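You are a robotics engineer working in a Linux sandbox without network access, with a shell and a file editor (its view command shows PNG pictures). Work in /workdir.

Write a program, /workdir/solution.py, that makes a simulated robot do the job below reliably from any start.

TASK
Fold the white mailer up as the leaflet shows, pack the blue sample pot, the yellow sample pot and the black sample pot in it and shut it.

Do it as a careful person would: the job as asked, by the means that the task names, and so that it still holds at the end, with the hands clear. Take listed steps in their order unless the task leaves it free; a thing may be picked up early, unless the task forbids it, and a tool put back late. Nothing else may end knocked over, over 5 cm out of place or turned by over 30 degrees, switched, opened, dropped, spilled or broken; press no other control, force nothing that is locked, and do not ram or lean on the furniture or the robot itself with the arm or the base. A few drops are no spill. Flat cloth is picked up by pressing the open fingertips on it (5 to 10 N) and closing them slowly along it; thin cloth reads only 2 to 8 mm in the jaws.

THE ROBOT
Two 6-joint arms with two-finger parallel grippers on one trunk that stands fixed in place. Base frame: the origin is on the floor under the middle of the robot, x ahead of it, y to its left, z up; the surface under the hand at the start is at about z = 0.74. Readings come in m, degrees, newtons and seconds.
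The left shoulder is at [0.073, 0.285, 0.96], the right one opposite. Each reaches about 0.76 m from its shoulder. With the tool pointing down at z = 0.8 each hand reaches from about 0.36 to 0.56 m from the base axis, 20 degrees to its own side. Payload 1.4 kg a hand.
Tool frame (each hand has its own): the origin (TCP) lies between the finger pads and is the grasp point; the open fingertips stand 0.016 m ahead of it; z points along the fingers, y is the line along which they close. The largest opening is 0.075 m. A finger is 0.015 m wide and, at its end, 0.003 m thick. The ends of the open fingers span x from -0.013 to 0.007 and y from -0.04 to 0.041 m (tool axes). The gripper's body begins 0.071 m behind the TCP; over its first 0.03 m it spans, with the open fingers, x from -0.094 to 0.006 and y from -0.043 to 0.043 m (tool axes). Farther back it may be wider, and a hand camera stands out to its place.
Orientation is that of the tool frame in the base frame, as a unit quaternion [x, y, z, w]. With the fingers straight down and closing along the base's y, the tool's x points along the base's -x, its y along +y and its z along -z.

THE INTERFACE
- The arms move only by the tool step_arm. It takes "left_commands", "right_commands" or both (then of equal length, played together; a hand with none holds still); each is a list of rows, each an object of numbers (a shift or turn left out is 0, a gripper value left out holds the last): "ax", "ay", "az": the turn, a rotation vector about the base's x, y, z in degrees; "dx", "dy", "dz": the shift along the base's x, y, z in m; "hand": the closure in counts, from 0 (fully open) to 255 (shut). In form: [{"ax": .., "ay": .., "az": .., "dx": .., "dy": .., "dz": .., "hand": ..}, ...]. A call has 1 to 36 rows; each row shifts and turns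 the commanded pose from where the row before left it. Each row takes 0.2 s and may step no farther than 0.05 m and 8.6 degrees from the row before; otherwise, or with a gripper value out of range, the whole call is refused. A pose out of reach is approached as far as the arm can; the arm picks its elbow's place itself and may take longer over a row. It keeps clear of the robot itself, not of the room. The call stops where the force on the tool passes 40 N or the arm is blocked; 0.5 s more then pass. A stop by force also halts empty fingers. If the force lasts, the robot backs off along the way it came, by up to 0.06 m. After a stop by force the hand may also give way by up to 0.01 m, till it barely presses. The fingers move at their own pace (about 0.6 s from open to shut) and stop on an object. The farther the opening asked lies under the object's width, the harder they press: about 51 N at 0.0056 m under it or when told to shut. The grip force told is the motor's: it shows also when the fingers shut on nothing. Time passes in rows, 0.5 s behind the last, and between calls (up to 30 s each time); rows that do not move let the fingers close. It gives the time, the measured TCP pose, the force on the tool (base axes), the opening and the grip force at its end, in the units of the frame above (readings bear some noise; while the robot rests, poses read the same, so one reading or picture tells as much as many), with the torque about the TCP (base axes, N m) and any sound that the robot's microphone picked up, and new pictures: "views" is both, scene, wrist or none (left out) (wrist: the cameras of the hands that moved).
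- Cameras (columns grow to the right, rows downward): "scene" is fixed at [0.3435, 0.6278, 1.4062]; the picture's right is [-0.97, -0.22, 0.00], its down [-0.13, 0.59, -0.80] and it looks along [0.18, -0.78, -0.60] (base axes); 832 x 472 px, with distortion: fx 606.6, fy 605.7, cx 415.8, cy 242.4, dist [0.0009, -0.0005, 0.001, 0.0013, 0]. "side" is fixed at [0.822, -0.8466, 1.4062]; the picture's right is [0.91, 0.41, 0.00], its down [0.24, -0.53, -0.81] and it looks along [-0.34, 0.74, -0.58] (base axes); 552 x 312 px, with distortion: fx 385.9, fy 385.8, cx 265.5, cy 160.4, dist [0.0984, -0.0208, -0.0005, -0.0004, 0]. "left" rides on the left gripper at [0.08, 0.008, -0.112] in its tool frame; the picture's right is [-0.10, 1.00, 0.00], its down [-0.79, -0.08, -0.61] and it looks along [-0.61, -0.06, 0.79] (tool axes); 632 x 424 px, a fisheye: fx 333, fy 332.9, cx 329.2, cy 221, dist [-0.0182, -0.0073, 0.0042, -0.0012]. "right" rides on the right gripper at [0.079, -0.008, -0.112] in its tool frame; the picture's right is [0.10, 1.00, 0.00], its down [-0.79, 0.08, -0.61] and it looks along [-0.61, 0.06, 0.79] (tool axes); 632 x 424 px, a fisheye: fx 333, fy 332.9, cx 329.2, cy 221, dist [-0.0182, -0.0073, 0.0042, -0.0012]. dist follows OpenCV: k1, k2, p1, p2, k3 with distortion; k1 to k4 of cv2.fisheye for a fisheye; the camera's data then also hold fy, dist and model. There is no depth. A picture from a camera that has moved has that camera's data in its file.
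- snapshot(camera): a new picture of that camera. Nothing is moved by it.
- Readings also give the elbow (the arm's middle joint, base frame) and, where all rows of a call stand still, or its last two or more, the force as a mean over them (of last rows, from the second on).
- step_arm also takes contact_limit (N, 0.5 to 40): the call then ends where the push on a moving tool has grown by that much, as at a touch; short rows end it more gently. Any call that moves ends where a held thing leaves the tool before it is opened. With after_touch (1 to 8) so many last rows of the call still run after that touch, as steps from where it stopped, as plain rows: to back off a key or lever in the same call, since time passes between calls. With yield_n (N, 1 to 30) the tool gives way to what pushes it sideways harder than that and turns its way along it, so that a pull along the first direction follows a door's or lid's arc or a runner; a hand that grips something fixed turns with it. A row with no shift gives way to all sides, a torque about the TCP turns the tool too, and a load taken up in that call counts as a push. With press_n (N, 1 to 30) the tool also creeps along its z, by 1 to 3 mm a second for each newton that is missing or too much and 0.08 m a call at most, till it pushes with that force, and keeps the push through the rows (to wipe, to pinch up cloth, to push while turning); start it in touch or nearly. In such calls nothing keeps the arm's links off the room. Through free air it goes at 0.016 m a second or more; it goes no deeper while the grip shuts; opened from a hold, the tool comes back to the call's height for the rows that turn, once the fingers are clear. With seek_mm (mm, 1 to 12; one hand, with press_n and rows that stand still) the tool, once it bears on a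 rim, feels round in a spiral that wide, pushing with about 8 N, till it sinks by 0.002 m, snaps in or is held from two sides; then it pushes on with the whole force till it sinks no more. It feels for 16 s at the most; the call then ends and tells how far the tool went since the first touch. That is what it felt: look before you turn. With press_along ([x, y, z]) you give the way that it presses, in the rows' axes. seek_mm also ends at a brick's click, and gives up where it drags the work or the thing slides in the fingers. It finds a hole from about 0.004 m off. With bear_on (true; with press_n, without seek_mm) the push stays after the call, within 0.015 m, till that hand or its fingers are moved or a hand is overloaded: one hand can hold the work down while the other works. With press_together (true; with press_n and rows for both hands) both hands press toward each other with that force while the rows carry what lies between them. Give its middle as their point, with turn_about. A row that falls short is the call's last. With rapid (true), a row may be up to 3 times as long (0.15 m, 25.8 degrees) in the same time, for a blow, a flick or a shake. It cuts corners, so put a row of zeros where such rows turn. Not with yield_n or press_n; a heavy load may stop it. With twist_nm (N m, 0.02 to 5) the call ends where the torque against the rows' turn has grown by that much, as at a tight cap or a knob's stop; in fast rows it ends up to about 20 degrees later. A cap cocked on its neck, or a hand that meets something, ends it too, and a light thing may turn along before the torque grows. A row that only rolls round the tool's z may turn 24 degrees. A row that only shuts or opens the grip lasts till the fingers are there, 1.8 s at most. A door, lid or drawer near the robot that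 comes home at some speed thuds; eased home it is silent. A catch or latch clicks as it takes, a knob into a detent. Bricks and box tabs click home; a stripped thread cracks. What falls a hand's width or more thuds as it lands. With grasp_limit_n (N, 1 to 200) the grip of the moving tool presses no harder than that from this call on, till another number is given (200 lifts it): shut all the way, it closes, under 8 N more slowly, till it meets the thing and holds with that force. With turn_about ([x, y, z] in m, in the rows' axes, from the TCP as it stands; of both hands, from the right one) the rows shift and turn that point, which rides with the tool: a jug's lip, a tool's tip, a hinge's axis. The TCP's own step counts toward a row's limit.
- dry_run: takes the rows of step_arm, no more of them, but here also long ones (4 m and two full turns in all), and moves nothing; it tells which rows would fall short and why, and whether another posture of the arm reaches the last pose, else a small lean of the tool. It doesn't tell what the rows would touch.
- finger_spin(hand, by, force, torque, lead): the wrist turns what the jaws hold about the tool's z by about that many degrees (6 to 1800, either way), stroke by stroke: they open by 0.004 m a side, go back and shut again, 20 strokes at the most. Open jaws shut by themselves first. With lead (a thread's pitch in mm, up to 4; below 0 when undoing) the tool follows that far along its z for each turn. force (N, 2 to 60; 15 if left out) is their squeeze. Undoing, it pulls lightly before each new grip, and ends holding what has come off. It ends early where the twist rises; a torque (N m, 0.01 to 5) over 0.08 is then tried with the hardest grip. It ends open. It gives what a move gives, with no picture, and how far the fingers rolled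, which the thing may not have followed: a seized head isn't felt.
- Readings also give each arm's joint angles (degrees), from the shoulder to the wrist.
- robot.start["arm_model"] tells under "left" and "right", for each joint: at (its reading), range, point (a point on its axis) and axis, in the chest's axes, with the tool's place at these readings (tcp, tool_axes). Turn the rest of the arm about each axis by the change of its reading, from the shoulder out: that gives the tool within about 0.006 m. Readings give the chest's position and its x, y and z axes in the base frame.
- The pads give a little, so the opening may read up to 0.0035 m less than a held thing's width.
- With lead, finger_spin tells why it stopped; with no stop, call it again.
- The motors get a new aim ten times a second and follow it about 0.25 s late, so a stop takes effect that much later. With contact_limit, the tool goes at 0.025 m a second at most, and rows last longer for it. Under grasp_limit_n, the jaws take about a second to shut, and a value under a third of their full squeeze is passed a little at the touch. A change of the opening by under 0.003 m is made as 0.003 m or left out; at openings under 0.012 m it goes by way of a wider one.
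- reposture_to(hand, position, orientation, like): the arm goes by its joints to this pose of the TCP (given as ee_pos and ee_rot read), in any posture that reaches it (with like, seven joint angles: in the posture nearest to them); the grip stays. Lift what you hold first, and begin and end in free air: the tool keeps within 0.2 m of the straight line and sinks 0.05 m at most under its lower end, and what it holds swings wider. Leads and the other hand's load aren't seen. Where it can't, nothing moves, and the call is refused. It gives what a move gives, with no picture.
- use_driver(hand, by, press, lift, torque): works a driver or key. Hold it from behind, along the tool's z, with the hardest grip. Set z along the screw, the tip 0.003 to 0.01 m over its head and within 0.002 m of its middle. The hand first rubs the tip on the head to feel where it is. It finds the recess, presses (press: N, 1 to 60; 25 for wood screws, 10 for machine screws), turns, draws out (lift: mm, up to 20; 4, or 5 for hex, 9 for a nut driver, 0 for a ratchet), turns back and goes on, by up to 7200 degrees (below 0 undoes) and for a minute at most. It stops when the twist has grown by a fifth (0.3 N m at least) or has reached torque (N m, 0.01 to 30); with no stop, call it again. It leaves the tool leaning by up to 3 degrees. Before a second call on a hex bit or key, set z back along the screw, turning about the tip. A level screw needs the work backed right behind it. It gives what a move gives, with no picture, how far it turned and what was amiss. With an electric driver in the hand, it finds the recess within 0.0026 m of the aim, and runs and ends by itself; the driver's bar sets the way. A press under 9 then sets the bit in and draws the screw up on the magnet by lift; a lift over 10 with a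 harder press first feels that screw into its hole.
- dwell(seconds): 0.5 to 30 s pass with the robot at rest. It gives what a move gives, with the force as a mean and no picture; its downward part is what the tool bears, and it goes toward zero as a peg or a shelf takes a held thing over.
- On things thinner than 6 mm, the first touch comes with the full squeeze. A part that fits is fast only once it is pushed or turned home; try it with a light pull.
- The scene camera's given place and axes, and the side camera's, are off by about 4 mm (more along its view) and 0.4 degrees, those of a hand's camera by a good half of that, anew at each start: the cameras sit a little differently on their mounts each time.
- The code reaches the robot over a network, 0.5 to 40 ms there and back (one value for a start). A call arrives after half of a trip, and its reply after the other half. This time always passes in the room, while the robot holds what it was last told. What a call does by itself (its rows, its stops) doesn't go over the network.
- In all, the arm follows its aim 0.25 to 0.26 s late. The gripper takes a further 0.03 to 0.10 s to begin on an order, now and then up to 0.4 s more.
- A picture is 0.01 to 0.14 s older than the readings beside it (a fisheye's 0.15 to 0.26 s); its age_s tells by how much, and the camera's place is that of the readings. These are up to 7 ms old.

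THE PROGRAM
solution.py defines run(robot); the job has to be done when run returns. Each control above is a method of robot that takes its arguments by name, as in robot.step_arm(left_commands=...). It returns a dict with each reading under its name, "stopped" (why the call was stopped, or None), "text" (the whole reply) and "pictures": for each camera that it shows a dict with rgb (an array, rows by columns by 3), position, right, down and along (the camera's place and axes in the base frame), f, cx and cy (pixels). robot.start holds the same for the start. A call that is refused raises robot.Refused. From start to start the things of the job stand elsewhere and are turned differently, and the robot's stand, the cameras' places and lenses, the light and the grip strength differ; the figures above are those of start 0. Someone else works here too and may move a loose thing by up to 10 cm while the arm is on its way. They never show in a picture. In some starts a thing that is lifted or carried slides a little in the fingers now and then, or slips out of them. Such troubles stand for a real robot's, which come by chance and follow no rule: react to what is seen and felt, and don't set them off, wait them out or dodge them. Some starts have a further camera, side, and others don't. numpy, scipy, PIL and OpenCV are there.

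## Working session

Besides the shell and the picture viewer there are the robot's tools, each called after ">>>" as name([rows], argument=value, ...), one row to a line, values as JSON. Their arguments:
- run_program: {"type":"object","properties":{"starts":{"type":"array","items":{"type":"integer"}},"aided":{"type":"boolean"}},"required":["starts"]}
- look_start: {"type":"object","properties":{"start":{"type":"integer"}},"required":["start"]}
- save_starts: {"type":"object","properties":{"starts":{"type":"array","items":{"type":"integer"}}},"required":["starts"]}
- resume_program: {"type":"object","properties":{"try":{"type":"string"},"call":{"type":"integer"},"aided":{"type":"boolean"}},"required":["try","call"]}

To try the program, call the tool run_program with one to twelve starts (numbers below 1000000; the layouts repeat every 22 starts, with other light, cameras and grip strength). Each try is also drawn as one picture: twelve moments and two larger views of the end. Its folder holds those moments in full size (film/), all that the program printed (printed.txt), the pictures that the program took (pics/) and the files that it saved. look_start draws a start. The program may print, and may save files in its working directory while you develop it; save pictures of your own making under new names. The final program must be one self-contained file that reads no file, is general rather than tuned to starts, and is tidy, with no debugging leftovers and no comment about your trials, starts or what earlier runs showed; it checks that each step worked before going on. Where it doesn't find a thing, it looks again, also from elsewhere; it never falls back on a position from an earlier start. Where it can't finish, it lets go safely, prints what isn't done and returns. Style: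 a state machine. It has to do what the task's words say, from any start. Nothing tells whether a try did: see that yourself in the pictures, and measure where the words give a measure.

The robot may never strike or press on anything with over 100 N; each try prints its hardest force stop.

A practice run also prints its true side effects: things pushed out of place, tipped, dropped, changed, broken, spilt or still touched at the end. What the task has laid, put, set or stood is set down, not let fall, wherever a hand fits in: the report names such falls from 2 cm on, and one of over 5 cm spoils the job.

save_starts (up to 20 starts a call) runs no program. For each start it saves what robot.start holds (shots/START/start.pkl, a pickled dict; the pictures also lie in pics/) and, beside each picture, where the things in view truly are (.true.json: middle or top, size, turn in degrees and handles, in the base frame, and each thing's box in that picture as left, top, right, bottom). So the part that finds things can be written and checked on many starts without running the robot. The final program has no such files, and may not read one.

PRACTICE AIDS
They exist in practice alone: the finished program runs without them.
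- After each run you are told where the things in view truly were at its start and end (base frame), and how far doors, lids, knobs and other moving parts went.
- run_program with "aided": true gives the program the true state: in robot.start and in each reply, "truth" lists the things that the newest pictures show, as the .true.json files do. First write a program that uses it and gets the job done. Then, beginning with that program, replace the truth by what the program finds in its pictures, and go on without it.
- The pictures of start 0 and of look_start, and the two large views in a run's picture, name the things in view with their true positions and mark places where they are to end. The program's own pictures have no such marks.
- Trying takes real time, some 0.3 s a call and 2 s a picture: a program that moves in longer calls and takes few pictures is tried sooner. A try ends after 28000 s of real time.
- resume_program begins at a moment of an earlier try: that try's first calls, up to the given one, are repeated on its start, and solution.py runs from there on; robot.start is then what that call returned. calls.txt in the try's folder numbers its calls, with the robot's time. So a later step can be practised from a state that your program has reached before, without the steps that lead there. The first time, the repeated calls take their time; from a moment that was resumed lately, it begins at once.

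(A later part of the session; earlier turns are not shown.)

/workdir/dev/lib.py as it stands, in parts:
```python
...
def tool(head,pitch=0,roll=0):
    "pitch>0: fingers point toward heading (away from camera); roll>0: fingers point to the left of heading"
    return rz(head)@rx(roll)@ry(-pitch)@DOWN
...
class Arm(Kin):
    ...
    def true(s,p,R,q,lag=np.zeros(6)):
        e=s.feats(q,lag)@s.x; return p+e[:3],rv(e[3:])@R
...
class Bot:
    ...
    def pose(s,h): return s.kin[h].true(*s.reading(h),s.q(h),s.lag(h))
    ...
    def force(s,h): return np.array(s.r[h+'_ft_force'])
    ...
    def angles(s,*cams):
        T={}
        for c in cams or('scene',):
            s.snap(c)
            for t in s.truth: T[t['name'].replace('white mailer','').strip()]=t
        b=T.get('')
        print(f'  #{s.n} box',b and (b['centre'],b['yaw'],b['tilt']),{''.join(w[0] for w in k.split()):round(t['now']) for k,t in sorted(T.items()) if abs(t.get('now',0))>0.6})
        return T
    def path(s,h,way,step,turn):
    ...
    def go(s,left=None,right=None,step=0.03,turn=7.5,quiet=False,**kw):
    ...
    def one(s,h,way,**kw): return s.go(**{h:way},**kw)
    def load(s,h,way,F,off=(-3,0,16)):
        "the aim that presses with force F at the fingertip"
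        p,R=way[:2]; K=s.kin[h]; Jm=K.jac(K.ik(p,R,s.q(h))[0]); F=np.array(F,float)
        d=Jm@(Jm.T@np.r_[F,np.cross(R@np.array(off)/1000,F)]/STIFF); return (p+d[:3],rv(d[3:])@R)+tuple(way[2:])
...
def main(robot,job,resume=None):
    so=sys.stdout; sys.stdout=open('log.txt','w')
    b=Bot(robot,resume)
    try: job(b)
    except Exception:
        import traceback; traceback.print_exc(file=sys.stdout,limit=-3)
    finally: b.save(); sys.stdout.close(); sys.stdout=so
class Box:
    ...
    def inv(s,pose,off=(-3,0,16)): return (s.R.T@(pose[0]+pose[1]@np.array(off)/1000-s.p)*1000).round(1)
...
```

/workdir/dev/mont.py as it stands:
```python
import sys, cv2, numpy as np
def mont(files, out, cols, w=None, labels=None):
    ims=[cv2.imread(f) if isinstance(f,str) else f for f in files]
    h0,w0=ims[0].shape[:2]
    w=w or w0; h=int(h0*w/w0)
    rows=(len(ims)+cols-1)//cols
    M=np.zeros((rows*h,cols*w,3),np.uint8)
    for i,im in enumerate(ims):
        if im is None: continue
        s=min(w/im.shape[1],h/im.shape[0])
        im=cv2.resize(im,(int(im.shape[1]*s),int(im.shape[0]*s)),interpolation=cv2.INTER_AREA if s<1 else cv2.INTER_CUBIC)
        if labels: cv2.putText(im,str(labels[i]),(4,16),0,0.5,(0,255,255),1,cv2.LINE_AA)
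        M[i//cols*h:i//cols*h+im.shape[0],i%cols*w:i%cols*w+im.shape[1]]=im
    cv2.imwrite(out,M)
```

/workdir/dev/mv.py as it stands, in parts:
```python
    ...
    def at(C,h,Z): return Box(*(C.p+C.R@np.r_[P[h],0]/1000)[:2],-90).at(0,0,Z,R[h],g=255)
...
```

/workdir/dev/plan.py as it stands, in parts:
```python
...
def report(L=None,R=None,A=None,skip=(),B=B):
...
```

```bash
cd /workdir; cat dev/mv.py; cat dev/box.py; cat solution.py
```

```text
from lib import *
from fit import samples,fit,camT
def wait(b,s):
    b.note(); b.r=b.robot.dwell(seconds=s); b.n+=1
def hold(b,h,n=14,rows=8,d=(0,0,-1)):
    b.note(); b.r=b.robot.step_arm(**{h+'_commands':[{} for _ in range(rows)]},press_n=n,press_along=list(d),bear_on=True); b.n+=1
    b.cmd[h]=b.reading(h); print(f'#{b.n} hold',h,b.pose(h)[0],b.force(h),b.r['stopped'])
def learn(b,h,B):
    P,N=samples(); wait(b,.5); c=b.snap(h); p,R=b.view(h,c); Q=B.R@rz(-90)
    if b.robot.__class__.__name__=='Fake': return
    wide=np.trace(b.kin[h].C[:6,:6])>.0022
    p1,R1,n,e,_=fit(c,P,N,Q.T@(p-B.p),Q.T@R,ranges=(45,30,30,20,20,12,6,3,3) if wide else (20,12,6,3,3))
    cp,cR=camT(c); dR=Q@R1@cR.T; t=b.reading(h)[0]; y=0
    if n>100 and e<.5: y=b.kin[h].learn(b.q(h),b.lag(h),np.r_[B.p+Q@p1+dR@(t-cp)-t,logR(dR)])
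    print('learn',h,n,round(e,2),(y*np.array([1e3,1e3,1e3,57,57,57])).round(1))
CAL=[(-20,70,110,40,5,0),(-90,40,70,90,25,-15),(-100,0,90,10,10,20),(-20,-10,60,115,25,-15),(40,30,70,60,30,0),(100,110,60,20,25,-20),(110,100,90,100,10,-25),(0,190,50,90,20,0),(-60,150,100,70,-15,10),(0,170,60,10,15,20),(30,80,60,125,15,-20),(-60,80,70,-15,0,0)]
def calibrate(b,B):
    b.go(left=[([0.27,0.38,0.93],tool(0))],right=[([0.27,-0.38,0.93],tool(0))],quiet=True)
    for h,m in(('right',1),('left',-1)):
        for k,(X,Y,Z,hd,pi,ro) in enumerate(CAL):
            w=B.at(X,-m*Y,Z,tool(m*hd,pi,m*ro),g=255*(k%2)); q,e,mg=b.kin[h].ik(*w[:2])
            if e>1e-4 or mg<5: print('skip',h,k); continue
            b.one(h,[w],quiet=True); learn(b,h,B)
        b.one(h,[([0.3,-m*.35,0.9],tool(0))],quiet=True)
def drag(b,B,T,pts=((0,120),(0,-120)),N=5):
    R={'left':tool(-45,10),'right':tool(45,10)}; P=dict(zip(H2,pts))
    def at(C,h,Z): return Box(*(C.p+C.R@np.r_[P[h],0]/1000)[:2],-90).at(0,0,Z,R[h],g=255)
    b.go(**{h:[at(B,h,70),at(B,h,15)] for h in H2},quiet=True)
    b.go(**{h:[at(B,h,3),b.load(h,at(B,h,3),[0,0,-N])] for h in H2},step=.005)
    p0={h:b.pose(h)[0]-at(B,h,3)[0] for h in H2}; a=logR(T.R@B.R.T)[2]; y0=np.degrees(np.arctan2(B.R[1,0],B.R[0,0]))-90
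    Cs=[Box(*(B.p+(T.p-B.p)*t)[:2],y0+np.degrees(a)*t) for t in np.linspace(0,1,8)[1:]]
    b.go(**{h:[b.load(h,at(C,h,3),[0,0,-N]) for C in Cs] for h in H2},step=.01)
    for k in range(2):
        e={h:(at(T,h,3)[0]+p0[h]-b.pose(h)[0])*[1,1,0] for h in H2}; print(e)
        b.go(**{h:[(b.aim(h)[0]+e[h],)] for h in H2},step=.005)
    b.go(**{h:[b.pose(h),at(T,h,20),at(T,h,70)] for h in H2},step=.015)
def found(b):
    T=[]
    for c in('scene','side'): b.snap(c); T+=b.truth
    B=b.v['B']=true_box(T); print('box',B.p,np.degrees(np.arctan2(B.R[1,0],B.R[0,0])).round(1)); return B
"the mailer as hinged panels; X to the lid, Y left, mm"
from lib import *
EAR=[(64.8,90),(122.6,90),(120.4,122),(107.7,146),(68.5,146),(64.8,142)]
WING=[(127,82),(237.5,82),(218.7,134.6),(178,134.6),(150,117),(140,108),(134,100),(129,90)]
rect=lambda x0,x1,y0,y1:[(x0,y0),(x1,y0),(x1,y1),(x0,y1)]
PAN={'base':(None,None,None,rect(-61.5,61.5,-93.2,93.2)),
 'fw':('base',(-61.5,0),(0,1),rect(-124.3,-61.5,-90,90)),'bw':('base',(61.5,0),(0,-1),rect(61.5,124.5,-90,90)),
 'l':('bw',(124.5,0),(0,-1),rect(124.5,244,-82,82)),
 'tf':('l',(244,0),(0,-1),[(244,-76.7),(280,-76.7),(296,-70),(300.7,-56),(300.7,56),(296,70),(280,76.7),(244,76.7)])}
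for s,m in(('l',1),('r',-1)):
    M=lambda P,k=1:[(k*x,m*y) for x,y in P]
    PAN[s+'fe']=('fw',(0,90*m),(m,0),M(EAR,-1)); PAN[s+'be']=('bw',(0,90*m),(m,0),M(EAR)); PAN[s+'lw']=('l',(0,82*m),(m,0),M(WING))
    PAN[s+'ow']=('base',(0,93.2*m),(m,0),M(rect(-63,63,93.2,156.2))); PAN[s+'wt']=(s+'ow',(0,156.2*m),(m,0),M(rect(-59.2,59.2,156.2,163.1)))
    PAN[s+'iw']=(s+'wt',(0,163.1*m),(m,0),M([(-59.2,163.1),(59.2,163.1),(56.3,223),(43,226),(-43,226),(-56.3,223)]))
def frames(A):
    T={}
    for k,(par,c,ax,_) in PAN.items():
        if par is None: T[k]=(np.eye(3),np.zeros(3)); continue
        R,t=T[par]; c=np.r_[c,1.5]; Q=rv(np.r_[ax,0]*np.radians(A.get(k,0))); T[k]=(R@Q,t+R@(c-Q@c))
    return T
def pt(A,k,x,y,z=1.5):
    R,t=frames(A)[k]; return R@[x,y,z]+t
def panels(A,B):
    T=frames(A); return {k:(np.array([(x,y,z) for z in(0,3) for x,y in P[3]])@T[k][0].T+T[k][1])@B.R.T/1000+B.p for k,P in PAN.items()}
import sys; sys.path.insert(0,'/workdir/dev')
from lib import *
from mv import *
def run(robot): main(robot,job,resume=('027_start4',83))
def job(b):
    B=b.v['B']
    h='left'; y=60; H=tool(90,25); 
    b.go(right=[B.at(95,-10,90,H,g=0),B.at(95,-10,14,H)],left=[B.at(-135,y,90,tool(-90,0,6),g=0)],quiet=True)
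    b.go(right=[B.at(95,-10,4,H),b.load('right',B.at(95,-10,4,H),[0,0,-16])],step=.005)
    for pitch,roll,F in((0,6,5),(0,-4,5)):
        L=tool(-90,pitch,roll); w=75 if roll>0 else 75; o=(-3,w/2*np.sign(L[0,1]*-1),16)
        if roll<0: L=tool(-90,0,1)
        b.one(h,[B.at(-133,y,50,L,o,g=0),B.at(-133,y,14,L,o),B.at(-133,y,-5,L,o)+(.005,)],quiet=True); x,y1,z=B.inv(b.pose(h),o); print(x,z)
        ld=lambda X,Z,fx,fz: b.load(h,B.at(X,y1,Z,L,o),B.R@[fx,0,fz],o)
        b.one(h,[ld(-126,z,0,-3),ld(-123,z,F,-3)],step=0.008,quiet=True); print(B.inv(b.pose(h),o),b.force(h))
        for dz in(0,3,5,7,9,11,14,18,24,30):
            b.one(h,[ld(-60-np.sqrt(63**2-(dz-4)**2),z+dz,F,0)],quiet=True); b.snap(h); a=[t['now'] for t in b.truth if 'front wall' in t['name']]; print('  ',dz,B.inv(b.pose(h),o),b.force(h),a)
            if B.inv(b.pose(h),o)[2]>8 and a[0]<3: break
        else: break
        b.one(h,[B.at(-140,y,22,L,o),B.at(-140,y,50,L,o)],quiet=True); b.angles(h)
```

View /workdir/start0/pics/000_scene.png

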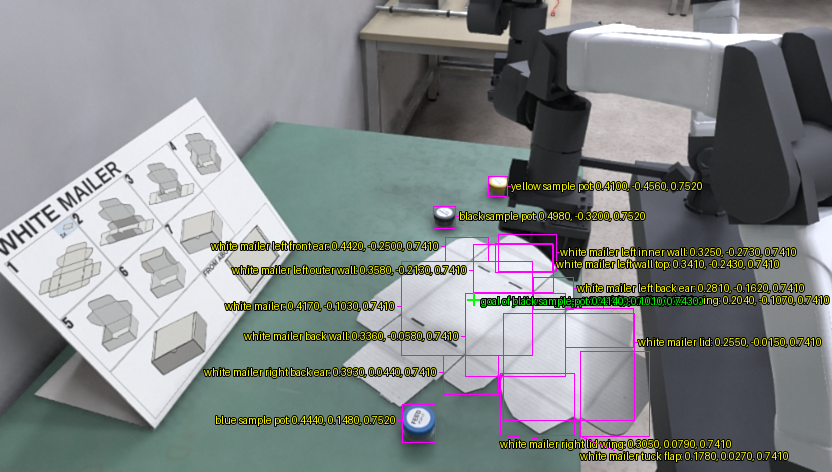

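View /workdir/dev/leaf.png

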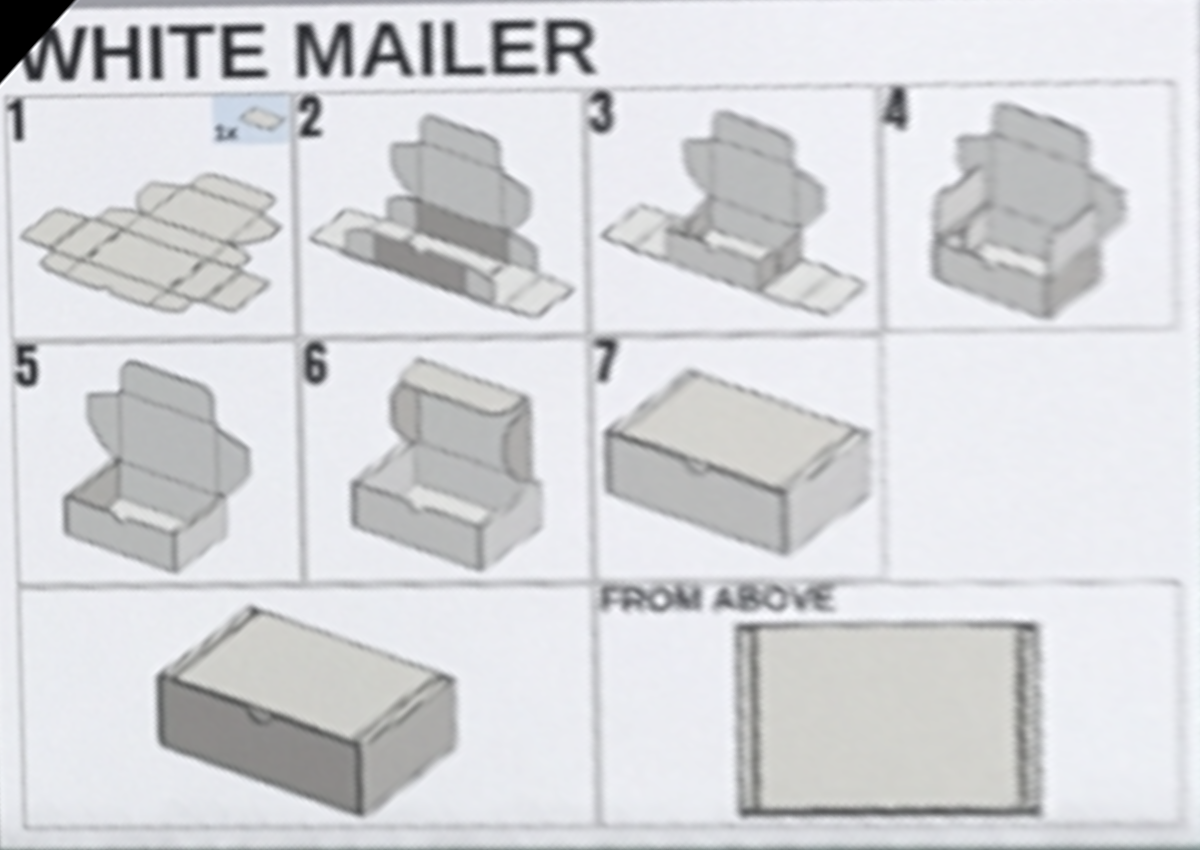

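```bash
cd /workdir; cat dev/plan.py dev/shape.py dev/v.py dev/fake.py dev/fit.py; python3 -c "
import json
t=json.load(open('shots/4/pics/000_scene.true.json')) if False else None
"; ls shots/4 shots/4/pics
```

```text
import sys; sys.path.insert(0,'/workdir/dev')
from shape import *
from box import *
import itertools
st=pickle.load(open('/workdir/shots/4/start.pkl','rb')); K={h:Kin(st,h) for h in H2}
B=Box(.432,0,-90)
BODY=[boxv((-.2,.13),(-.42,.42),(.82,.92))]
def body(h,way,w=0):
    "pieces, joint margin"
    q,e,m=K[h].ik(*way[:2]); return arm(K[h],q,w/1000,h),(m if e<1e-4 else -e*1000)
def fin(R,w,side):
    "offset of the pad tip of the finger that lies toward side (box axes)"
    return (-3,np.sign(R[:,1]@side)*w/2,16)
def report(L=None,R=None,A=None,skip=(),B=B):
    out=[];S={}
    for h,x in zip(H2,(L,R)):
        if x is None: continue
        S[h],m=body(h,*x); o=f'{h[0]}: j{m:.0f} body{dist(S[h][:13],BODY)[0]*1000:.0f} tab{min(p[:,2].min() for p in S[h][8:])*1000-740:.0f}'
        if A is not None:
            d={k:dist(S[h],[P],.012) for k,P in panels(A,B).items() if k not in skip}; o+=' '+' '.join(f'{k}:{v[0]*1000:.0f}/{v[1]}' for k,v in d.items() if v[1] is not None)
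        out.append(o)
    if len(S)==2: d=dist(*S.values()); out.append(f'hh{d[0]*1000:.0f} {d[1:]}')
    return ' | '.join(out)
def draw(L=None,R=None,A={},eye=(-.6,-.3,.5),size=420,span=.5,B=B,c=None):
    e=np.array(eye,float); e/=np.linalg.norm(e); r=np.cross([0,0,1],e) if abs(e[2])<.999 else np.array([0,-1.,0]); r/=np.linalg.norm(r); u=np.cross(e,r); c=B.p+[0,0,.06] if c is None else c
    items=[(P,(235,235,235) if k!='base' else (200,220,235)) for k,P in panels(A,B).items()]
    for h,x,col in zip(H2,(L,R),((220,140,90),(90,140,230))):
        if x is not None: items+=[(P,col) for P in body(h,*x)[0][:15]]
    im=np.full((size,size,3),(90,130,90),np.uint8); zb=np.full((size,size),-9.); yy,xx=np.mgrid[:size,:size]; k=size/span
    for P,col in items:
        Q=np.c_[(P-c)@r*k+size/2,size/2-(P-c)@u*k,(P-c)@e*k]; H=ConvexHull(Q,qhull_options='QJ')
        for s,eq in zip(H.simplices,H.equations):
            if eq[2]<=1e-3: continue
            m=np.zeros((size,size),np.uint8); cv2.fillConvexPoly(m,(Q[s,:2]*16).astype(np.int32),1,8,4); i=np.nonzero(m)
            z=np.clip(-(eq[0]*i[1]+eq[1]*i[0]+eq[3])/eq[2],Q[s,2].min(),Q[s,2].max())/k; ok=z>zb[i]; i=(i[0][ok],i[1][ok]); zb[i]=z[ok]; im[i]=np.array(col)*(.62+.38*(eq[:3]@[.35,-.6,.72]))
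    return im
def show(ims,c=4):
    ims=list(ims)+[0*ims[0]]*(-len(ims)%c); cv2.imwrite('/workdir/dev/m2.png',np.vstack([np.hstack(ims[i:i+c]) for i in range(0,len(ims),c)]))
"convex pieces of the arm, for offline planning"
import numpy as np
from scipy.spatial import ConvexHull, cKDTree
from lib import *
def boxv(x,y,z): return np.array([(a,b,c) for a in x for b in y for c in z],float)
def cyl(a,b,r,n=12):
    a,b=np.array(a,float),np.array(b,float); d=(b-a)/np.linalg.norm(b-a); u=np.cross(d,[.3,.5,.8]); u/=np.linalg.norm(u); v=np.cross(d,u)
    t=np.arange(n)*2*np.pi/n; ring=r*(np.outer(np.cos(t),u)+np.outer(np.sin(t),v)); return np.vstack([a+ring,b+ring])
SEC=[(17,-7,4,2.5),(-8,-27,5,6.5),(-40,-55,6,20),(-50,-72,6,24),(-58,-94,6,24),(-70,-94,6,24)]
def hand(w,side):
    out=[]
    for s in(1,-1):
        S=[boxv((x0,x1),(s*w*500,s*(w*500+t)),(z,)) for z,x0,x1,t in SEC]
        out+=[np.vstack(S[:2]),np.vstack(S[1:3]),np.vstack(S[2:4]),np.vstack(S[3:])]
    cy=8 if side=='left' else -8
    out+=[boxv((-94,6),(-43,43),(-100,-70)),cyl((-42.6,0,-100),(-42.6,0,-200),29),boxv((-15,80),(-5,5),(-126,-116)),boxv((-12,12),(-12,12),(-12,12))@ry(-38).T+(89,cy,-121)]
    return [o/1000 for o in out]
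def arm(K,q,w,side):
    p,R,P,A=K.fk(q,True); out=[o@R.T+p for o in hand(w,side)]
    c=p+R@[-.0426,0,-.168]; d=P[4]-c; d=A[4]*np.sign(d@A[4])
    out+=[cyl(c+d*.035,c+d*.098,.033),cyl(P[3]-A[3]*.036,P[3]+A[3]*.036,.034),cyl(P[3],c+d*.02,.025)]
    f=P[3]-P[2]; f/=np.linalg.norm(f); up=np.cross(A[2],f); up*=np.sign(up[2])
    out+=[cyl(P[2]+up*.058,P[3],.032),cyl(P[1],P[2],.036),cyl(P[2]-A[2]*.045,P[2]+A[2]*.045,.045)]
    return out
def gjk(A,B):
    "distance of two convex vertex sets (Frank-Wolfe with exact simplex solve)"
    from scipy.optimize import nnls
    v=A.mean(0)-B.mean(0); W=[]
    for it in range(25):
        w=A[np.argmin(A@v)]-B[np.argmax(B@v)]
        if W and v@v-v@w<1e-8: break
        W.append(w); M=np.array(W); l,_=nnls(np.vstack([M.T,np.ones(len(W))]),np.array([0,0,0,1.])); l/=l.sum(); v=l@M; W=[x for x,k in zip(W,l) if k>0]
        if v@v<1e-10: return 0.
    return np.linalg.norm(v)
def dist(As,Bs,far=.06):
    ca=np.array([a.mean(0) for a in As]); cb=np.array([a.mean(0) for a in Bs]); ra=np.array([np.linalg.norm(a-c,axis=1).max() for a,c in zip(As,ca)]); rb=np.array([np.linalg.norm(a-c,axis=1).max() for a,c in zip(Bs,cb)])
    L=np.linalg.norm(ca[:,None]-cb[None],axis=-1)-ra[:,None]-rb[None]; best=(far,None,None)
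    for k in np.argsort(L.ravel()):
        i,j=divmod(k,len(Bs))
        if L[i,j]>best[0]: break
        d=gjk(As[i],Bs[j])
        if d<best[0]: best=(d,int(i),int(j))
        if d==0: break
    return best
#!/usr/bin/env python3
"view: v.py [run] cam:n ... -> dev/m1.png"
import sys,glob,pickle; sys.path.insert(0,'/workdir/dev')
from mont import *
import argparse
a=argparse.ArgumentParser(); a.add_argument('-r',default=''); a.add_argument('-c',type=int,default=3); a.add_argument('-w',type=int,default=500); a.add_argument('-s',default=''); a.add_argument('-k',default=''); a.add_argument('-z',type=float,default=.2);a.add_argument('-q',action='store_true'); a=a.parse_args()
run=sorted(glob.glob(f'/workdir/runs/{a.r}*'))[-1]; print(run)
if not a.q: print(open(run+'/log.txt').read())
S=pickle.load(open(run+'/shots.pkl','rb'))
if a.k: S=[s for s in S if s['cam'] in a.k.split(',')]
if a.s: S=eval('S['+a.s+']') if ':' in a.s else [s for s in S if s['n'] in eval('['+a.s+']')]
from lib import project
ims=[]
for s in S:
    im=s['pic']['rgb'][...,::-1].copy()
    if s['cam'] in('scene','side') and a.z:
        c=[t['centre'] for t in (s.get('truth') or []) if t['name']=='white mailer']; c=np.array(c[0] if c else s.get('centre',[.4,0,.74]))+[0,0,.05]
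        q=project(s['pic'],c); r=a.z*s['pic']['f']/np.linalg.norm(c-s['pic']['position'])
        k=a.w/(2*r); im=cv2.warpAffine(im,np.array([[k,0,a.w/2-k*q[0]],[0,k,a.w*.375-k*q[1]]]),(a.w,int(a.w*.75)),flags=cv2.INTER_CUBIC)
    ims.append(im)
import os
if not ims and os.path.exists('/workdir/dev/m1.png'): os.remove('/workdir/dev/m1.png')
if ims: mont(ims,'/workdir/dev/m1.png',min(a.c,len(ims)),a.w,[f"{s['n']} {s['cam']}" for s in S])
"offline reach check of solution.py: fake.py START"
import sys; sys.path.insert(0,'/workdir/dev')
from lib import *
import lib, json, glob, runpy
class Fake:
    Refused=ValueError
    def __init__(s,i):
        s.start=pickle.load(open(f'/workdir/shots/{i}/start.pkl','rb')); T={}
        for f in glob.glob(f'/workdir/shots/{i}/pics/*.true.json'):
            for t in json.load(open(f))['things']: T[t['name']]=t
        s.start['truth']=list(T.values()); s.r=dict(s.start); s.k={h:Kin(s.start,h) for h in('left','right')}; s.n=0; s.low=99
    def sync(s,b):
        for h in s.k:
            p,R=b.cmd[h]; s.r[h+'_ee_pos']=p; s.r[h+'_ee_rot']=Rot.from_matrix(R).as_quat(); s.r[h+'_joint angles']=np.insert(np.degrees(s.k[h].ik(p,R)[0]),2,0)
    def step_arm(s,contact_limit=None,**kw):
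        s.n+=1; r=s.r=dict(s.r,stopped=None,text='')
        for h in s.k:
            p=np.array(r[h+'_ee_pos']);R=Rot.from_quat(r[h+'_ee_rot']).as_matrix(); q=np.radians(np.array(r[h+'_joint angles'])[J]); worst=(99,)
            for i,row in enumerate(kw.get(h+'_commands',[])):
                p=p+[row.get(k,0) for k in('dx','dy','dz')]; R=rv(np.radians([row.get(k,0) for k in('ax','ay','az')]))@R
                q,e,m=s.k[h].ik(p,R,q); worst=min(worst,(m-e*1000,i,np.degrees(q).round(),p))
            if worst[0]<3: print('REACH',s.n,h,worst,file=sys.stderr)
            r[h+'_ee_pos']=p; r[h+'_ee_rot']=Rot.from_matrix(R).as_quat(); r[h+'_joint angles']=np.insert(np.degrees(q),2,0)
        return r
    def snapshot(s,camera): s.n+=1; return s.start
    def dwell(s,seconds): s.n+=1; return s.r
os.makedirs('/tmp/fake',exist_ok=True); os.chdir('/tmp/fake')
F=Fake(int(sys.argv[1])); init=Bot.__init__
def init2(s,robot,resume=None):
    init(s,robot,resume); F.n=s.n; F.sync(s); s.r=F.r
Bot.__init__=init2
runpy.run_path('/workdir/solution.py')['run'](F)
L=open('log.txt').read()
print('calls',F.n,L[L.index('Traceback'):] if 'Traceback' in L else 'ok')
import sys,pickle; sys.path.insert(0,'/workdir/dev')
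from lib import *
from scipy.ndimage import map_coordinates, gaussian_filter
from scipy.optimize import least_squares
HALF=np.array([(10,-124.3),(90,-124.3),(90,-122.5),(122,-120.3),(146,-107.7),(146,-68.5),(142,-64.8),(142,-63),(156,-63),(156,-59.2),(223,-56.3),(223,-44),(226,-43),(226,-38),(226,-32),(226,-27),(226,-22),(223,-21),(223,21),(226,22),(226,27),(226,32),(226,38),(226,43),(223,44),(223,56.3),(156,59.2),(156,63),(142,63),(142,64.8),(146,68.5),(146,107.7),(122,120.4),(90,122.7),(82,127),(90,129),(100,134),(108,140),(117,150),(126,164),(134.6,178),(134.6,218.7),(82,237.5),(82,244),(76.7,244),(76.7,280),(75,289),(70,296),(63,300),(56,300.7),(0,300.7)])/1000
def samples(half=HALF,ds=0.004):
    P=[];N=[]
    for a,b in zip(half[:-1],half[1:]):
        L=np.linalg.norm(b-a)
        if L<0.009: continue
        t=(b-a)/L
        for s in np.arange(0.003,L-0.002,ds):
            for m in(1,-1): P.append((a+t*s)*[m,1]); N.append(np.array([t[1],-t[0]])*[m,1])
    P=np.c_[P,np.full(len(P),.003)];N=np.c_[N,np.zeros(len(N))]
    return P,N
def camT(c):
    R=Rot.from_matrix(np.array([c['right'],c['down'],c['along']]).T).as_matrix(); return np.array(c['position'],float),R
def withT(c,p,R): return dict(c,position=p,right=R[:,0],down=R[:,1],along=R[:,2])
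def fit(c,P,N,p,R,ranges=(45,30,20,12,6,3,3),dbg=False):
    rgb=c['rgb'].astype(float); g=gaussian_filter(rgb[...,0],0.7); H,W=g.shape
    hi=np.percentile(g,90); dark=gaussian_filter(rgb.max(-1),1)<0.3*hi
    dark=cv2.dilate(cv2.morphologyEx(dark.astype(np.uint8),cv2.MORPH_OPEN,np.ones((9,9))),np.ones((7,7)))>0
    for it,rg in enumerate(ranges):
        cc=withT(c,p,R); q=project(cc,P); T=np.cross([0,0,1],N); t=project(cc,P+T*1e-3)-q; n=np.c_[t[:,1],-t[:,0]]; n/=np.linalg.norm(n,axis=1)[:,None]
        n*=np.sign(((project(cc,P+N*1e-3)-q)*n).sum(1))[:,None]
        s=np.arange(-rg-3,rg+3.01,.5); X=q[:,None]+s[None,:,None]*n[:,None]
        v=map_coordinates(g,[X[...,1],X[...,0]],order=1,cval=np.nan); dk=map_coordinates(dark.astype(np.uint8),[X[...,1],X[...,0]],order=0,cval=1)
        d=v[:,4:-8]-v[:,8:-4]; d[~np.isfinite(d)|(dk[:,6:-6]>0)|(v[:,:-12]<.55*hi)]=0; s2=s[6:-6]
        k=np.argmax(d*(1-.3*np.abs(s2)/rg),1); i=np.arange(len(k)); ok=(d[i,k]>.1*hi)&(k>0)&(k<len(s2)-1)&((P-p)@R[:,2]>0.02)
        k=np.clip(k,1,len(s2)-2); a,b,e=d[i,k-1],d[i,k],d[i,k+1]; off=s2[k]+.25*np.clip((a-e)/(a-2*b+e-1e-9),-1,1)
        m=q+off[:,None]*n
        def res(x):
            r=((project(withT(c,p+x[:3],rv(x[3:])@R),P[ok])-m[ok])*n[ok]).sum(1)
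            return np.r_[r,x[:3]*(1500 if it<2 else 30)]
        x=least_squares(res,np.zeros(6),loss='cauchy',f_scale=max(rg/4,.5),x_scale=.01).x; r=res(x)[:-3]
        p=p+x[:3];R=rv(x[3:])@R
    return p,R,ok.sum(),np.median(np.abs(r)),(ok,m,n)
def boxT(x,y,yaw): return np.array([x,y,.74]),rz(yaw)
if __name__=='__main__':
    P,N=samples(); out={}
    for run,B in(('004_start2',boxT(.3222,.0644,-86.8)),('004_start24',boxT(.3222,.0646,-86.8))):
        S=pickle.load(open(f'runs/{run}/shots.pkl','rb')); acc=[]
        for s in S[:32]:
            c=s['pic']; p,R=camT(c); p,R=B[1].T@(p-B[0]),B[1].T@R
            p1,R1,n,e,_=fit(c,P,N,p,R); s['fit']=(p1,R1,n,e)
        pickle.dump(S,open(f'runs/{run}/fit.pkl','wb'))
shots/4:
pics
start.pkl

shots/4/pics:
000_left.json
000_left.png
000_left.true.json
000_right.json
000_right.png
000_right.true.json
000_scene.json
000_scene.png
000_scene.true.json
000_side.json
000_side.png
000_side.true.json
```

```bash
cd /workdir; cat > solution.py <<'E'
import sys; sys.path.insert(0,'/workdir/dev')
from lib import *
from mv import *
def run(robot): main(robot,job,resume=('027_start4',83))
def job(b):
    B=b.v['B']
    h='left'; y=60; H=tool(90,30); 
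    b.go(right=[B.at(35,-60,90,H,g=0),B.at(35,-60,14,H)],left=[B.at(-135,y,90,tool(-90,0,6),g=0)],quiet=True)
    b.go(right=[B.at(35,-60,4,H),b.load('right',B.at(35,-60,4,H),[0,0,-16])],step=.005)
    L=tool(-90,0,6); o=(-3,75/2*np.sign(L[0,1]*-1),16); F=5
    b.one(h,[B.at(-133,y,50,L,o,g=0),B.at(-133,y,14,L,o),B.at(-133,y,-5,L,o)+(.005,)],quiet=True); x,y1,z=B.inv(b.pose(h),o); print(x,z)
    ld=lambda X,Z,fx,fz: b.load(h,B.at(X,y1,Z,L,o),B.R@[fx,0,fz],o)
    b.one(h,[ld(-126,z,0,-3),ld(-123,z,F,-3)],step=0.008,quiet=True); print(B.inv(b.pose(h),o),b.force(h))
    for dz in(0,3,6,9,12,15,18,24,30):
        b.one(h,[ld(-60-np.sqrt(63**2-(dz-4)**2),z+dz,F,0)],quiet=True); print('  ',dz,B.inv(b.pose(h),o),b.force(h),end=''); b.angles(h)
    b.angles('scene','side')
E
python3 dev/fake.py 4; cd dev; python3 -c "
from plan import *
L=tool(-90,0,6); o=(-3,75/2*np.sign(L[0,1]*-1),16)
print(report((B.at(-120,60,5,L,o),75),(B.at(35,-60,4,tool(90,30)),75),{}))"
```

```text
calls 107 ok
l: j55 body60 tab90 base:9/0 fw:1/4 | r: j56 body60 tab61 base:0/0 bw:0/4 | hh4 (3, 3)
```

>>> resume_program(try="027_start4", call=83, aided=true)

```text
start 4: the program ran to its end; ended at 132 s after 24 calls; force stops 0; side effects: sample box is still touched; sample box back is still touched; picture: runs/030_start4/film.png
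truly, at the start (base frame, m): white mailer middle [0.427, -0.021, 0.741], turned -105.0 degrees; blue sample pot middle [0.575, 0.373, 0.752], turned 164.0 degrees; white mailer inside top [0.431, -0.022, 0.743], turned -105.0 degrees; yellow sample pot middle [0.455, -0.353, 0.752], turned 140.0 degrees; black sample pot middle [0.515, -0.263, 0.752], turned 137.0 degrees; white mailer right inner wall middle [0.377, -0.209, 0.741], turned to 0.0 degrees (shut 90.0, open 0.0); white mailer right wall top middle [0.386, -0.176, 0.741], turned to 0.0 degrees (shut 90.0, open 0.0); white mailer left front ear middle [0.369, 0.116, 0.741], turned to -0.0 degrees (shut 90.0, open 0.0); white mailer right outer wall middle [0.395, -0.142, 0.741], turned to 0.0 degrees (shut 90.0, open 0.0); white mailer right front ear middle [0.308, -0.111, 0.741], turned to -0.0 degrees (shut 90.0, open 0.0); white mailer front wall middle [0.338, 0.003, 0.741], turned to 0.0 degrees (shut 90.0, open 0.0); white mailer right back ear middle [0.486, -0.158, 0.741], turned to 0.0 degrees (shut 90.0, open 0.0); white mailer left outer wall middle [0.459, 0.1, 0.741], turned to 0.0 degrees (shut 90.0, open 0.0); white mailer left wall top middle [0.468, 0.133, 0.741], turned to 0.0 degrees (shut 90.0, open 0.0); white mailer left inner wall middle [0.477, 0.166, 0.741], turned to 0.0 degrees (shut 90.0, open 0.0); white mailer back wall middle [0.517, -0.045, 0.741], turned to -0.0 degrees (shut 90.0, open 0.0)
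truly, at the end (base frame, m): white mailer middle [0.434, 0.0, 0.741], turned -95.0 degrees; blue sample pot middle [0.575, 0.373, 0.752], turned 164.0 degrees; white mailer inside top [0.438, -0.001, 0.743], turned -95.0 degrees; yellow sample pot middle [0.455, -0.353, 0.752], turned 140.0 degrees; black sample pot middle [0.515, -0.263, 0.752], turned 137.0 degrees; white mailer right outer wall middle [0.424, -0.125, 0.742], turned to 0.0 degrees (shut 90.0, open 0.0); white mailer front wall middle [0.342, 0.007, 0.742], turned to 0.1 degrees (shut 90.0, open 0.0); white mailer left front ear middle [0.352, 0.124, 0.742], turned to 0.0 degrees (shut 90.0, open 0.0); white mailer right back ear middle [0.516, -0.125, 0.742], turned to 0.0 degrees (shut 90.0, open 0.0); white mailer back wall middle [0.527, -0.008, 0.741], turned to 0.0 degrees (shut 90.0, open 0.0); white mailer right wall top middle [0.421, -0.16, 0.742], turned to 0.2 degrees (shut 90.0, open 0.0); white mailer left outer wall middle [0.444, 0.124, 0.742], turned to 0.0 degrees (shut 90.0, open 0.0); white mailer right inner wall middle [0.419, -0.194, 0.742], turned to -0.0 degrees (shut 90.0, open 0.0); white mailer left wall top middle [0.447, 0.159, 0.742], turned to 0.1 degrees (shut 90.0, open 0.0); white mailer right front ear middle [0.334, -0.11, 0.742], turned to 0.0 degrees (shut 90.0, open 0.0); white mailer right lid wing middle [0.611, -0.12, 0.742], turned to 0.0 degrees (shut 90.0, open 0.0)
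truly, parts that move: white mailer right inner wall turns from 90 (shut) to 0 (open) degrees: 0 at the start, 0 to 0 on the way, -0 at the end; white mailer right wall top turns from 90 (shut) to 0 (open) degrees: 0 at the start, 0 to 0.2 on the way, 0.2 at the end; white mailer left front ear turns from 90 (shut) to 0 (open) degrees: -0 at the start, -0 to -0 on the way, 0 at the end; white mailer right outer wall turns from 90 (shut) to 0 (open) degrees: 0 at the start, 0 to 0 on the way, 0 at the end; white mailer right front ear turns from 90 (shut) to 0 (open) degrees: -0 at the start, -0 to -0 on the way, 0 at the end; white mailer front wall turns from 90 (shut) to 0 (open) degrees: 0 at the start, 0 to 5.9 on the way, 0.1 at the end; white mailer right back ear turns from 90 (shut) to 0 (open) degrees: 0 at the start, 0 to 0 on the way, 0 at the end; white mailer left outer wall turns from 90 (shut) to 0 (open) degrees: 0 at the start, 0 to 0.1 on the way, 0 at the end
```

```bash
cd /workdir; python3 dev/v.py
```

```text
/workdir/runs/030_start4
#85 r (34 -59 3) e=(42 35 62) F=(-5 -2 21) w=74.7
-132.9 -0.4
[-120.3   56.7   -0.7] [-7.1  3.   3. ]
   0 [-119.9   57.2    0.2] [-6.2  1.9  0.7]  #89 box ([0.434, 0.0, 0.742], -94.0, 0) {}
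   3 [-120.    57.2   -0.1] [-2.7  1.6 -0.1]  #91 box ([0.434, 0.0, 0.742], -95.0, 0) {}
   6 [-119.9   57.3    0.2] [-3.9  0.4 -0.2]  #93 box ([0.434, 0.0, 0.742], -95.0, 0) {}
   9 [-119.9   57.5    2. ] [-1.4 -1.7 -2.5]  #95 box ([0.434, 0.0, 0.742], -95.0, 0) {'fw': 2}
   12 [-119.6   57.3    5. ] [-5.2  1.7 -1.4]  #97 box ([0.434, 0.0, 0.742], -95.0, 0) {'fw': 5}
   15 [-119.3   57.3    6.7] [-3.6  1.3 -2.4]  #99 box ([0.434, 0.0, 0.742], -95.0, 0) {'fw': 6}
   18 [-110.6   54.8   13. ] [-2.1  0.  -2.3]  #101 box ([0.434, 0.0, 0.741], -95.0, 0) {}
   24 [-110.9   56.    16.3] [-1.9  0.6 -5.3]  #103 box ([0.434, 0.0, 0.741], -95.0, 0) {}
   30 [-111.7   58.    20. ] [-0.8 -1.1 -5.3]  #105 box ([0.434, 0.0, 0.741], -95.0, 0) {}
  #107 box ([0.434, 0.0, 0.741], -95.0, 0) {}
```

```bash
cd /workdir; cat > solution.py <<'E'
import sys; sys.path.insert(0,'/workdir/dev')
from lib import *
from mv import *
def run(robot): main(robot,job,resume=('027_start4',83))
def job(b):
    B=b.v['B']
    h='left'; y=45; H=tool(90,30); 
    b.go(right=[B.at(35,-60,90,H,g=0),B.at(35,-60,14,H)],left=[B.at(-135,y,90,tool(-90,0,6),g=255)],quiet=True)
    b.go(right=[B.at(35,-60,4,H),b.load('right',B.at(35,-60,4,H),[-3,0,-20])],step=.005)
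    for L,w,F in((tool(-90,0,12),0,10),(tool(-90,0,6),75,10)):
        o=(-3,w/2*np.sign(L[0,1]*-1),16) if w else (-3,2.5*np.sign(L[0,1]),16)
        b.one(h,[B.at(-133,y,50,L,o,g=0 if w else 255),B.at(-133,y,14,L,o),B.at(-133,y,-5,L,o)+(.005,)],quiet=True); x,y1,z=B.inv(b.pose(h),o); print(x,z)
        ld=lambda X,Z,fx,fz: b.load(h,B.at(X,y1,Z,L,o),B.R@[fx,0,fz],o)
        b.one(h,[ld(-126,z,0,-3),ld(-123,z,F,-3)],step=0.008,quiet=True); print(B.inv(b.pose(h),o),b.force(h))
        for As in((0,5,10),(15,20,25),(30,35,40)):
            b.one(h,[ld(-60-63*np.cos(a),z+63*np.sin(a),F*np.cos(a)+2*np.sin(a),2*np.cos(a)-F*np.sin(a)) for a in np.radians(As)],quiet=True); print('  ',As,B.inv(b.pose(h),o),b.force(h),end=''); T=b.angles(h)
        p=B.inv(b.pose(h),o); b.one(h,[B.at(*p,L,o),B.at(-140,y,p[2]+10,L,o)],quiet=True); T=b.angles(h,'scene')
        if T['front wall']['now']>5: break
E
python3 dev/fake.py 4
```

```text
calls 107 ok
```

>>> resume_program(try="027_start4", call=83, aided=true)

```text
start 4: the program ran to its end; ended at 142 s after 24 calls; force stops 0; side effects: sample box is still touched; sample box back is still touched; picture: runs/031_start4/film.png
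truly, at the start (base frame, m): white mailer middle [0.427, -0.021, 0.741], turned -105.0 degrees; blue sample pot middle [0.575, 0.373, 0.752], turned 164.0 degrees; white mailer inside top [0.431, -0.022, 0.743], turned -105.0 degrees; yellow sample pot middle [0.455, -0.353, 0.752], turned 140.0 degrees; black sample pot middle [0.515, -0.263, 0.752], turned 137.0 degrees; white mailer right inner wall middle [0.377, -0.209, 0.741], turned to 0.0 degrees (shut 90.0, open 0.0); white mailer right wall top middle [0.386, -0.176, 0.741], turned to 0.0 degrees (shut 90.0, open 0.0); white mailer left front ear middle [0.369, 0.116, 0.741], turned to -0.0 degrees (shut 90.0, open 0.0); white mailer right outer wall middle [0.395, -0.142, 0.741], turned to 0.0 degrees (shut 90.0, open 0.0); white mailer right front ear middle [0.308, -0.111, 0.741], turned to -0.0 degrees (shut 90.0, open 0.0); white mailer front wall middle [0.338, 0.003, 0.741], turned to 0.0 degrees (shut 90.0, open 0.0); white mailer right back ear middle [0.486, -0.158, 0.741], turned to 0.0 degrees (shut 90.0, open 0.0); white mailer left outer wall middle [0.459, 0.1, 0.741], turned to 0.0 degrees (shut 90.0, open 0.0); white mailer left wall top middle [0.468, 0.133, 0.741], turned to 0.0 degrees (shut 90.0, open 0.0); white mailer left inner wall middle [0.477, 0.166, 0.741], turned to 0.0 degrees (shut 90.0, open 0.0); white mailer back wall middle [0.517, -0.045, 0.741], turned to -0.0 degrees (shut 90.0, open 0.0)
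truly, at the end (base frame, m): white mailer middle [0.445, 0.005, 0.742], turned -98.0 degrees; blue sample pot middle [0.575, 0.373, 0.752], turned 164.0 degrees; white mailer inside top [0.449, 0.004, 0.743], turned -98.0 degrees; yellow sample pot middle [0.455, -0.353, 0.752], turned 140.0 degrees; black sample pot middle [0.515, -0.263, 0.752], turned 137.0 degrees; white mailer front wall middle [0.353, 0.018, 0.742], turned to -0.0 degrees (shut 90.0, open 0.0); white mailer right outer wall middle [0.426, -0.119, 0.742], turned to 0.1 degrees (shut 90.0, open 0.0); white mailer right back ear middle [0.518, -0.125, 0.742], turned to 0.1 degrees (shut 90.0, open 0.0); white mailer back wall middle [0.537, -0.009, 0.741], turned to 0.0 degrees (shut 90.0, open 0.0); white mailer right wall top middle [0.421, -0.154, 0.742], turned to 0.2 degrees (shut 90.0, open 0.0); white mailer left front ear middle [0.371, 0.134, 0.742], turned to 0.0 degrees (shut 90.0, open 0.0); white mailer right inner wall middle [0.416, -0.187, 0.742], turned to -0.0 degrees (shut 90.0, open 0.0); white mailer right front ear middle [0.337, -0.098, 0.742], turned to 0.0 degrees (shut 90.0, open 0.0); white mailer right lid wing middle [0.613, -0.127, 0.742], turned to 0.1 degrees (shut 90.0, open 0.0); white mailer left outer wall middle [0.463, 0.128, 0.742], turned to 0.0 degrees (shut 90.0, open 0.0); white mailer lid middle [0.627, -0.023, 0.741], turned to 0.0 degrees (shut 90.0, open 0.0)
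truly, parts that move: white mailer right inner wall turns from 90 (shut) to 0 (open) degrees: 0 at the start, 0 to 0 on the way, -0 at the end; white mailer right wall top turns from 90 (shut) to 0 (open) degrees: 0 at the start, 0 to 0.2 on the way, 0.2 at the end; white mailer left front ear turns from 90 (shut) to 0 (open) degrees: -0 at the start, -0 to -0 on the way, 0 at the end; white mailer right outer wall turns from 90 (shut) to 0 (open) degrees: 0 at the start, 0 to 0.1 on the way, 0.1 at the end; white mailer right front ear turns from 90 (shut) to 0 (open) degrees: -0 at the start, -0 to -0 on the way, 0 at the end; white mailer front wall turns from 90 (shut) to 0 (open) degrees: 0 at the start, -0.1 to 9 on the way, -0 at the end; white mailer right back ear turns from 90 (shut) to 0 (open) degrees: 0 at the start, 0 to 0.1 on the way, 0.1 at the end; white mailer left outer wall turns from 90 (shut) to 0 (open) degrees: 0 at the start, 0 to 0.5 on the way, 0 at the end
```

```bash
cd /workdir; python3 dev/v.py
```

```text
/workdir/runs/031_start4
#85 r (28 -60 -4) e=(71 47 80) F=(-4 -4 31) w=74.4
-132.5 0.2
[-115.1   44.6    0.4] [-4.5 -0.2  0.6]
   (0, 5, 10) [-111.8   47.1    4.9] [-5.4  2.9 -2.9]  #89 box ([0.439, 0.002, 0.742], -96.0, 0) {'fw': 3}
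   (15, 20, 25) [-79.3  27.2  32.2] [-2.6  1.  -1.6]  #91 box ([0.44, 0.003, 0.742], -97.0, 0) {}
   (30, 35, 40) [-65.5  28.1  44.5] [ 2.2 -3.8 -2.6]  #93 box ([0.44, 0.003, 0.742], -97.0, 0) {}
  #96 box ([0.44, 0.003, 0.742], -97.0, 0) {}
-131.5 -0.6
[-110.7   37.8   -0.8] [-8.6  1.4  6. ]
   (0, 5, 10) [-108.9   39.4    2.5] [-7.7  2.4 -1.9]  #100 box ([0.443, 0.004, 0.742], -98.0, 0) {'fw': 2}
   (15, 20, 25) [-106.8   41.2   10.4] [-5.5  0.4 -2. ]  #102 box ([0.444, 0.004, 0.742], -98.0, 0) {'fw': 9}
   (30, 35, 40) [-102.5   46.2   18.9] [-9.4  4.1 -4.4]  #104 box ([0.445, 0.005, 0.742], -99.0, 0) {}
  #107 box ([0.445, 0.005, 0.742], -98.0, 0) {}
```

```bash
cd /workdir/dev; python3 -c "
from plan import *
for yl,yr,pl in((50,-50,25),(60,-50,30),(60,-60,20)):
  print(yl,yr,pl)
  for a,roll in((10,40),(45,40),(90,30),(120,20),(150,10),(175,10)):
    r=np.radians(a); X,Z=-61.5-48*np.cos(r)-4*np.sin(r),1.5+48*np.sin(r)-4*np.cos(r)
    print(a,report((B.at(X,yl,Z,tool(-90,pl,roll)),0),(B.at(35,yr,4,tool(90,30,-10)),0),{'fw':a,'bw':15}))"
```

```text
50 -50 25
10 l: j23 body33 tab35 fw:0/0 | r: j57 body60 tab59 base:0/0 | hh60 (None, None)
45 l: j24 body44 tab62 fw:0/0 | r: j57 body60 tab59 base:0/0 | hh60 (None, None)
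90 l: j36 body60 tab92 fw:0/0 | r: j57 body60 tab59 base:0/0 | hh60 (None, None)
120 l: j49 body60 tab100 fw:0/4 | r: j57 body60 tab59 base:0/0 | hh38 (3, 8)
150 l: j62 body60 tab95 fw:0/4 | r: j57 body60 tab59 base:0/0 | hh21 (3, 8)
175 l: j62 body60 tab75 base:2/4 fw:0/4 | r: j57 body60 tab59 base:0/0 | hh11 (3, 3)
60 -50 30
10 l: j18 body36 tab32 fw:0/0 lfe:11/5 | r: j57 body60 tab59 base:0/0 | hh60 (None, None)
45 l: j19 body47 tab59 fw:0/0 lfe:11/1 | r: j57 body60 tab59 base:0/0 | hh60 (None, None)
90 l: j32 body60 tab89 fw:0/0 | r: j57 body60 tab59 base:0/0 | hh60 (None, None)
120 l: j45 body60 tab96 fw:0/4 | r: j57 body60 tab59 base:0/0 | hh55 (3, 8)
150 l: j59 body60 tab84 fw:0/4 | r: j57 body60 tab59 base:0/0 | hh40 (3, 8)
175 l: j59 body60 tab65 base:2/4 fw:0/4 | r: j57 body60 tab59 base:0/0 | hh30 (3, 3)
60 -60 20
10 l: j25 body31 tab38 fw:0/0 | r: j56 body60 tab59 base:0/0 | hh60 (None, None)
45 l: j26 body42 tab65 fw:0/0 | r: j56 body60 tab59 base:0/0 | hh60 (None, None)
90 l: j38 body60 tab95 fw:0/0 | r: j56 body60 tab59 base:0/0 | hh60 (None, None)
120 l: j51 body60 tab103 fw:0/4 | r: j56 body60 tab59 base:0/0 | hh43 (3, 8)
150 l: j62 body60 tab98 fw:0/4 | r: j56 body60 tab59 base:0/0 | hh28 (3, 8)
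175 l: j62 body60 tab79 base:3/4 fw:0/4 | r: j56 body60 tab59 base:0/0 | hh19 (3, 3)
```

```bash
cd /workdir; cat > solution.py <<'E'
import sys; sys.path.insert(0,'/workdir/dev')
from lib import *
from mv import *
def run(robot): main(robot,job,resume=('027_start4',83))
def job(b):
    B=b.v['B']
    h='left'; y=45; H=tool(90,25); 
    b.go(right=[B.at(90,-10,90,H,g=255),B.at(90,-10,14,H)],left=[B.at(-135,y,90,tool(-90,0,6),g=0)],quiet=True)
    b.go(right=[B.at(90,-10,4,H),b.load('right',B.at(90,-10,4,H),[0,0,-14])],step=.005)
    L,w,F=tool(-90,0,6),75,5
    o=(-3,w/2*np.sign(L[0,1]*-1),16)
    b.one(h,[B.at(-133,y,50,L,o,g=0 if w else 255),B.at(-133,y,14,L,o),B.at(-133,y,-5,L,o)+(.005,)],quiet=True); x,y1,z=B.inv(b.pose(h),o); print(x,z)
    ld=lambda X,Z,fx,fz: b.load(h,B.at(X,y1,Z,L,o),B.R@[fx,0,fz],o)
    b.one(h,[ld(-126,z,0,-3),ld(-123,z,F,-3)],step=0.008,quiet=True); print(B.inv(b.pose(h),o),b.force(h))
    for As in((0,2,4,6,8,10),(13,16,20),(24,28,32),(36,40)):
        b.one(h,[ld(63-186*np.cos(a),z+186*np.sin(a),F*np.cos(a)+1*np.sin(a),1*np.cos(a)-F*np.sin(a)) for a in np.radians(As)],quiet=True); print('  ',As,B.inv(b.pose(h),o),b.force(h),end=''); T=b.angles(h,'side')
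    p=B.inv(b.pose(h),o); b.one(h,[B.at(*p,L,o),B.at(-130,y,p[2]-20,L,o),B.at(-150,y,p[2]-30,L,o)],quiet=True); T=b.angles(h,'side')
E
python3 dev/fake.py 4
```

```text
calls 102 ok
```

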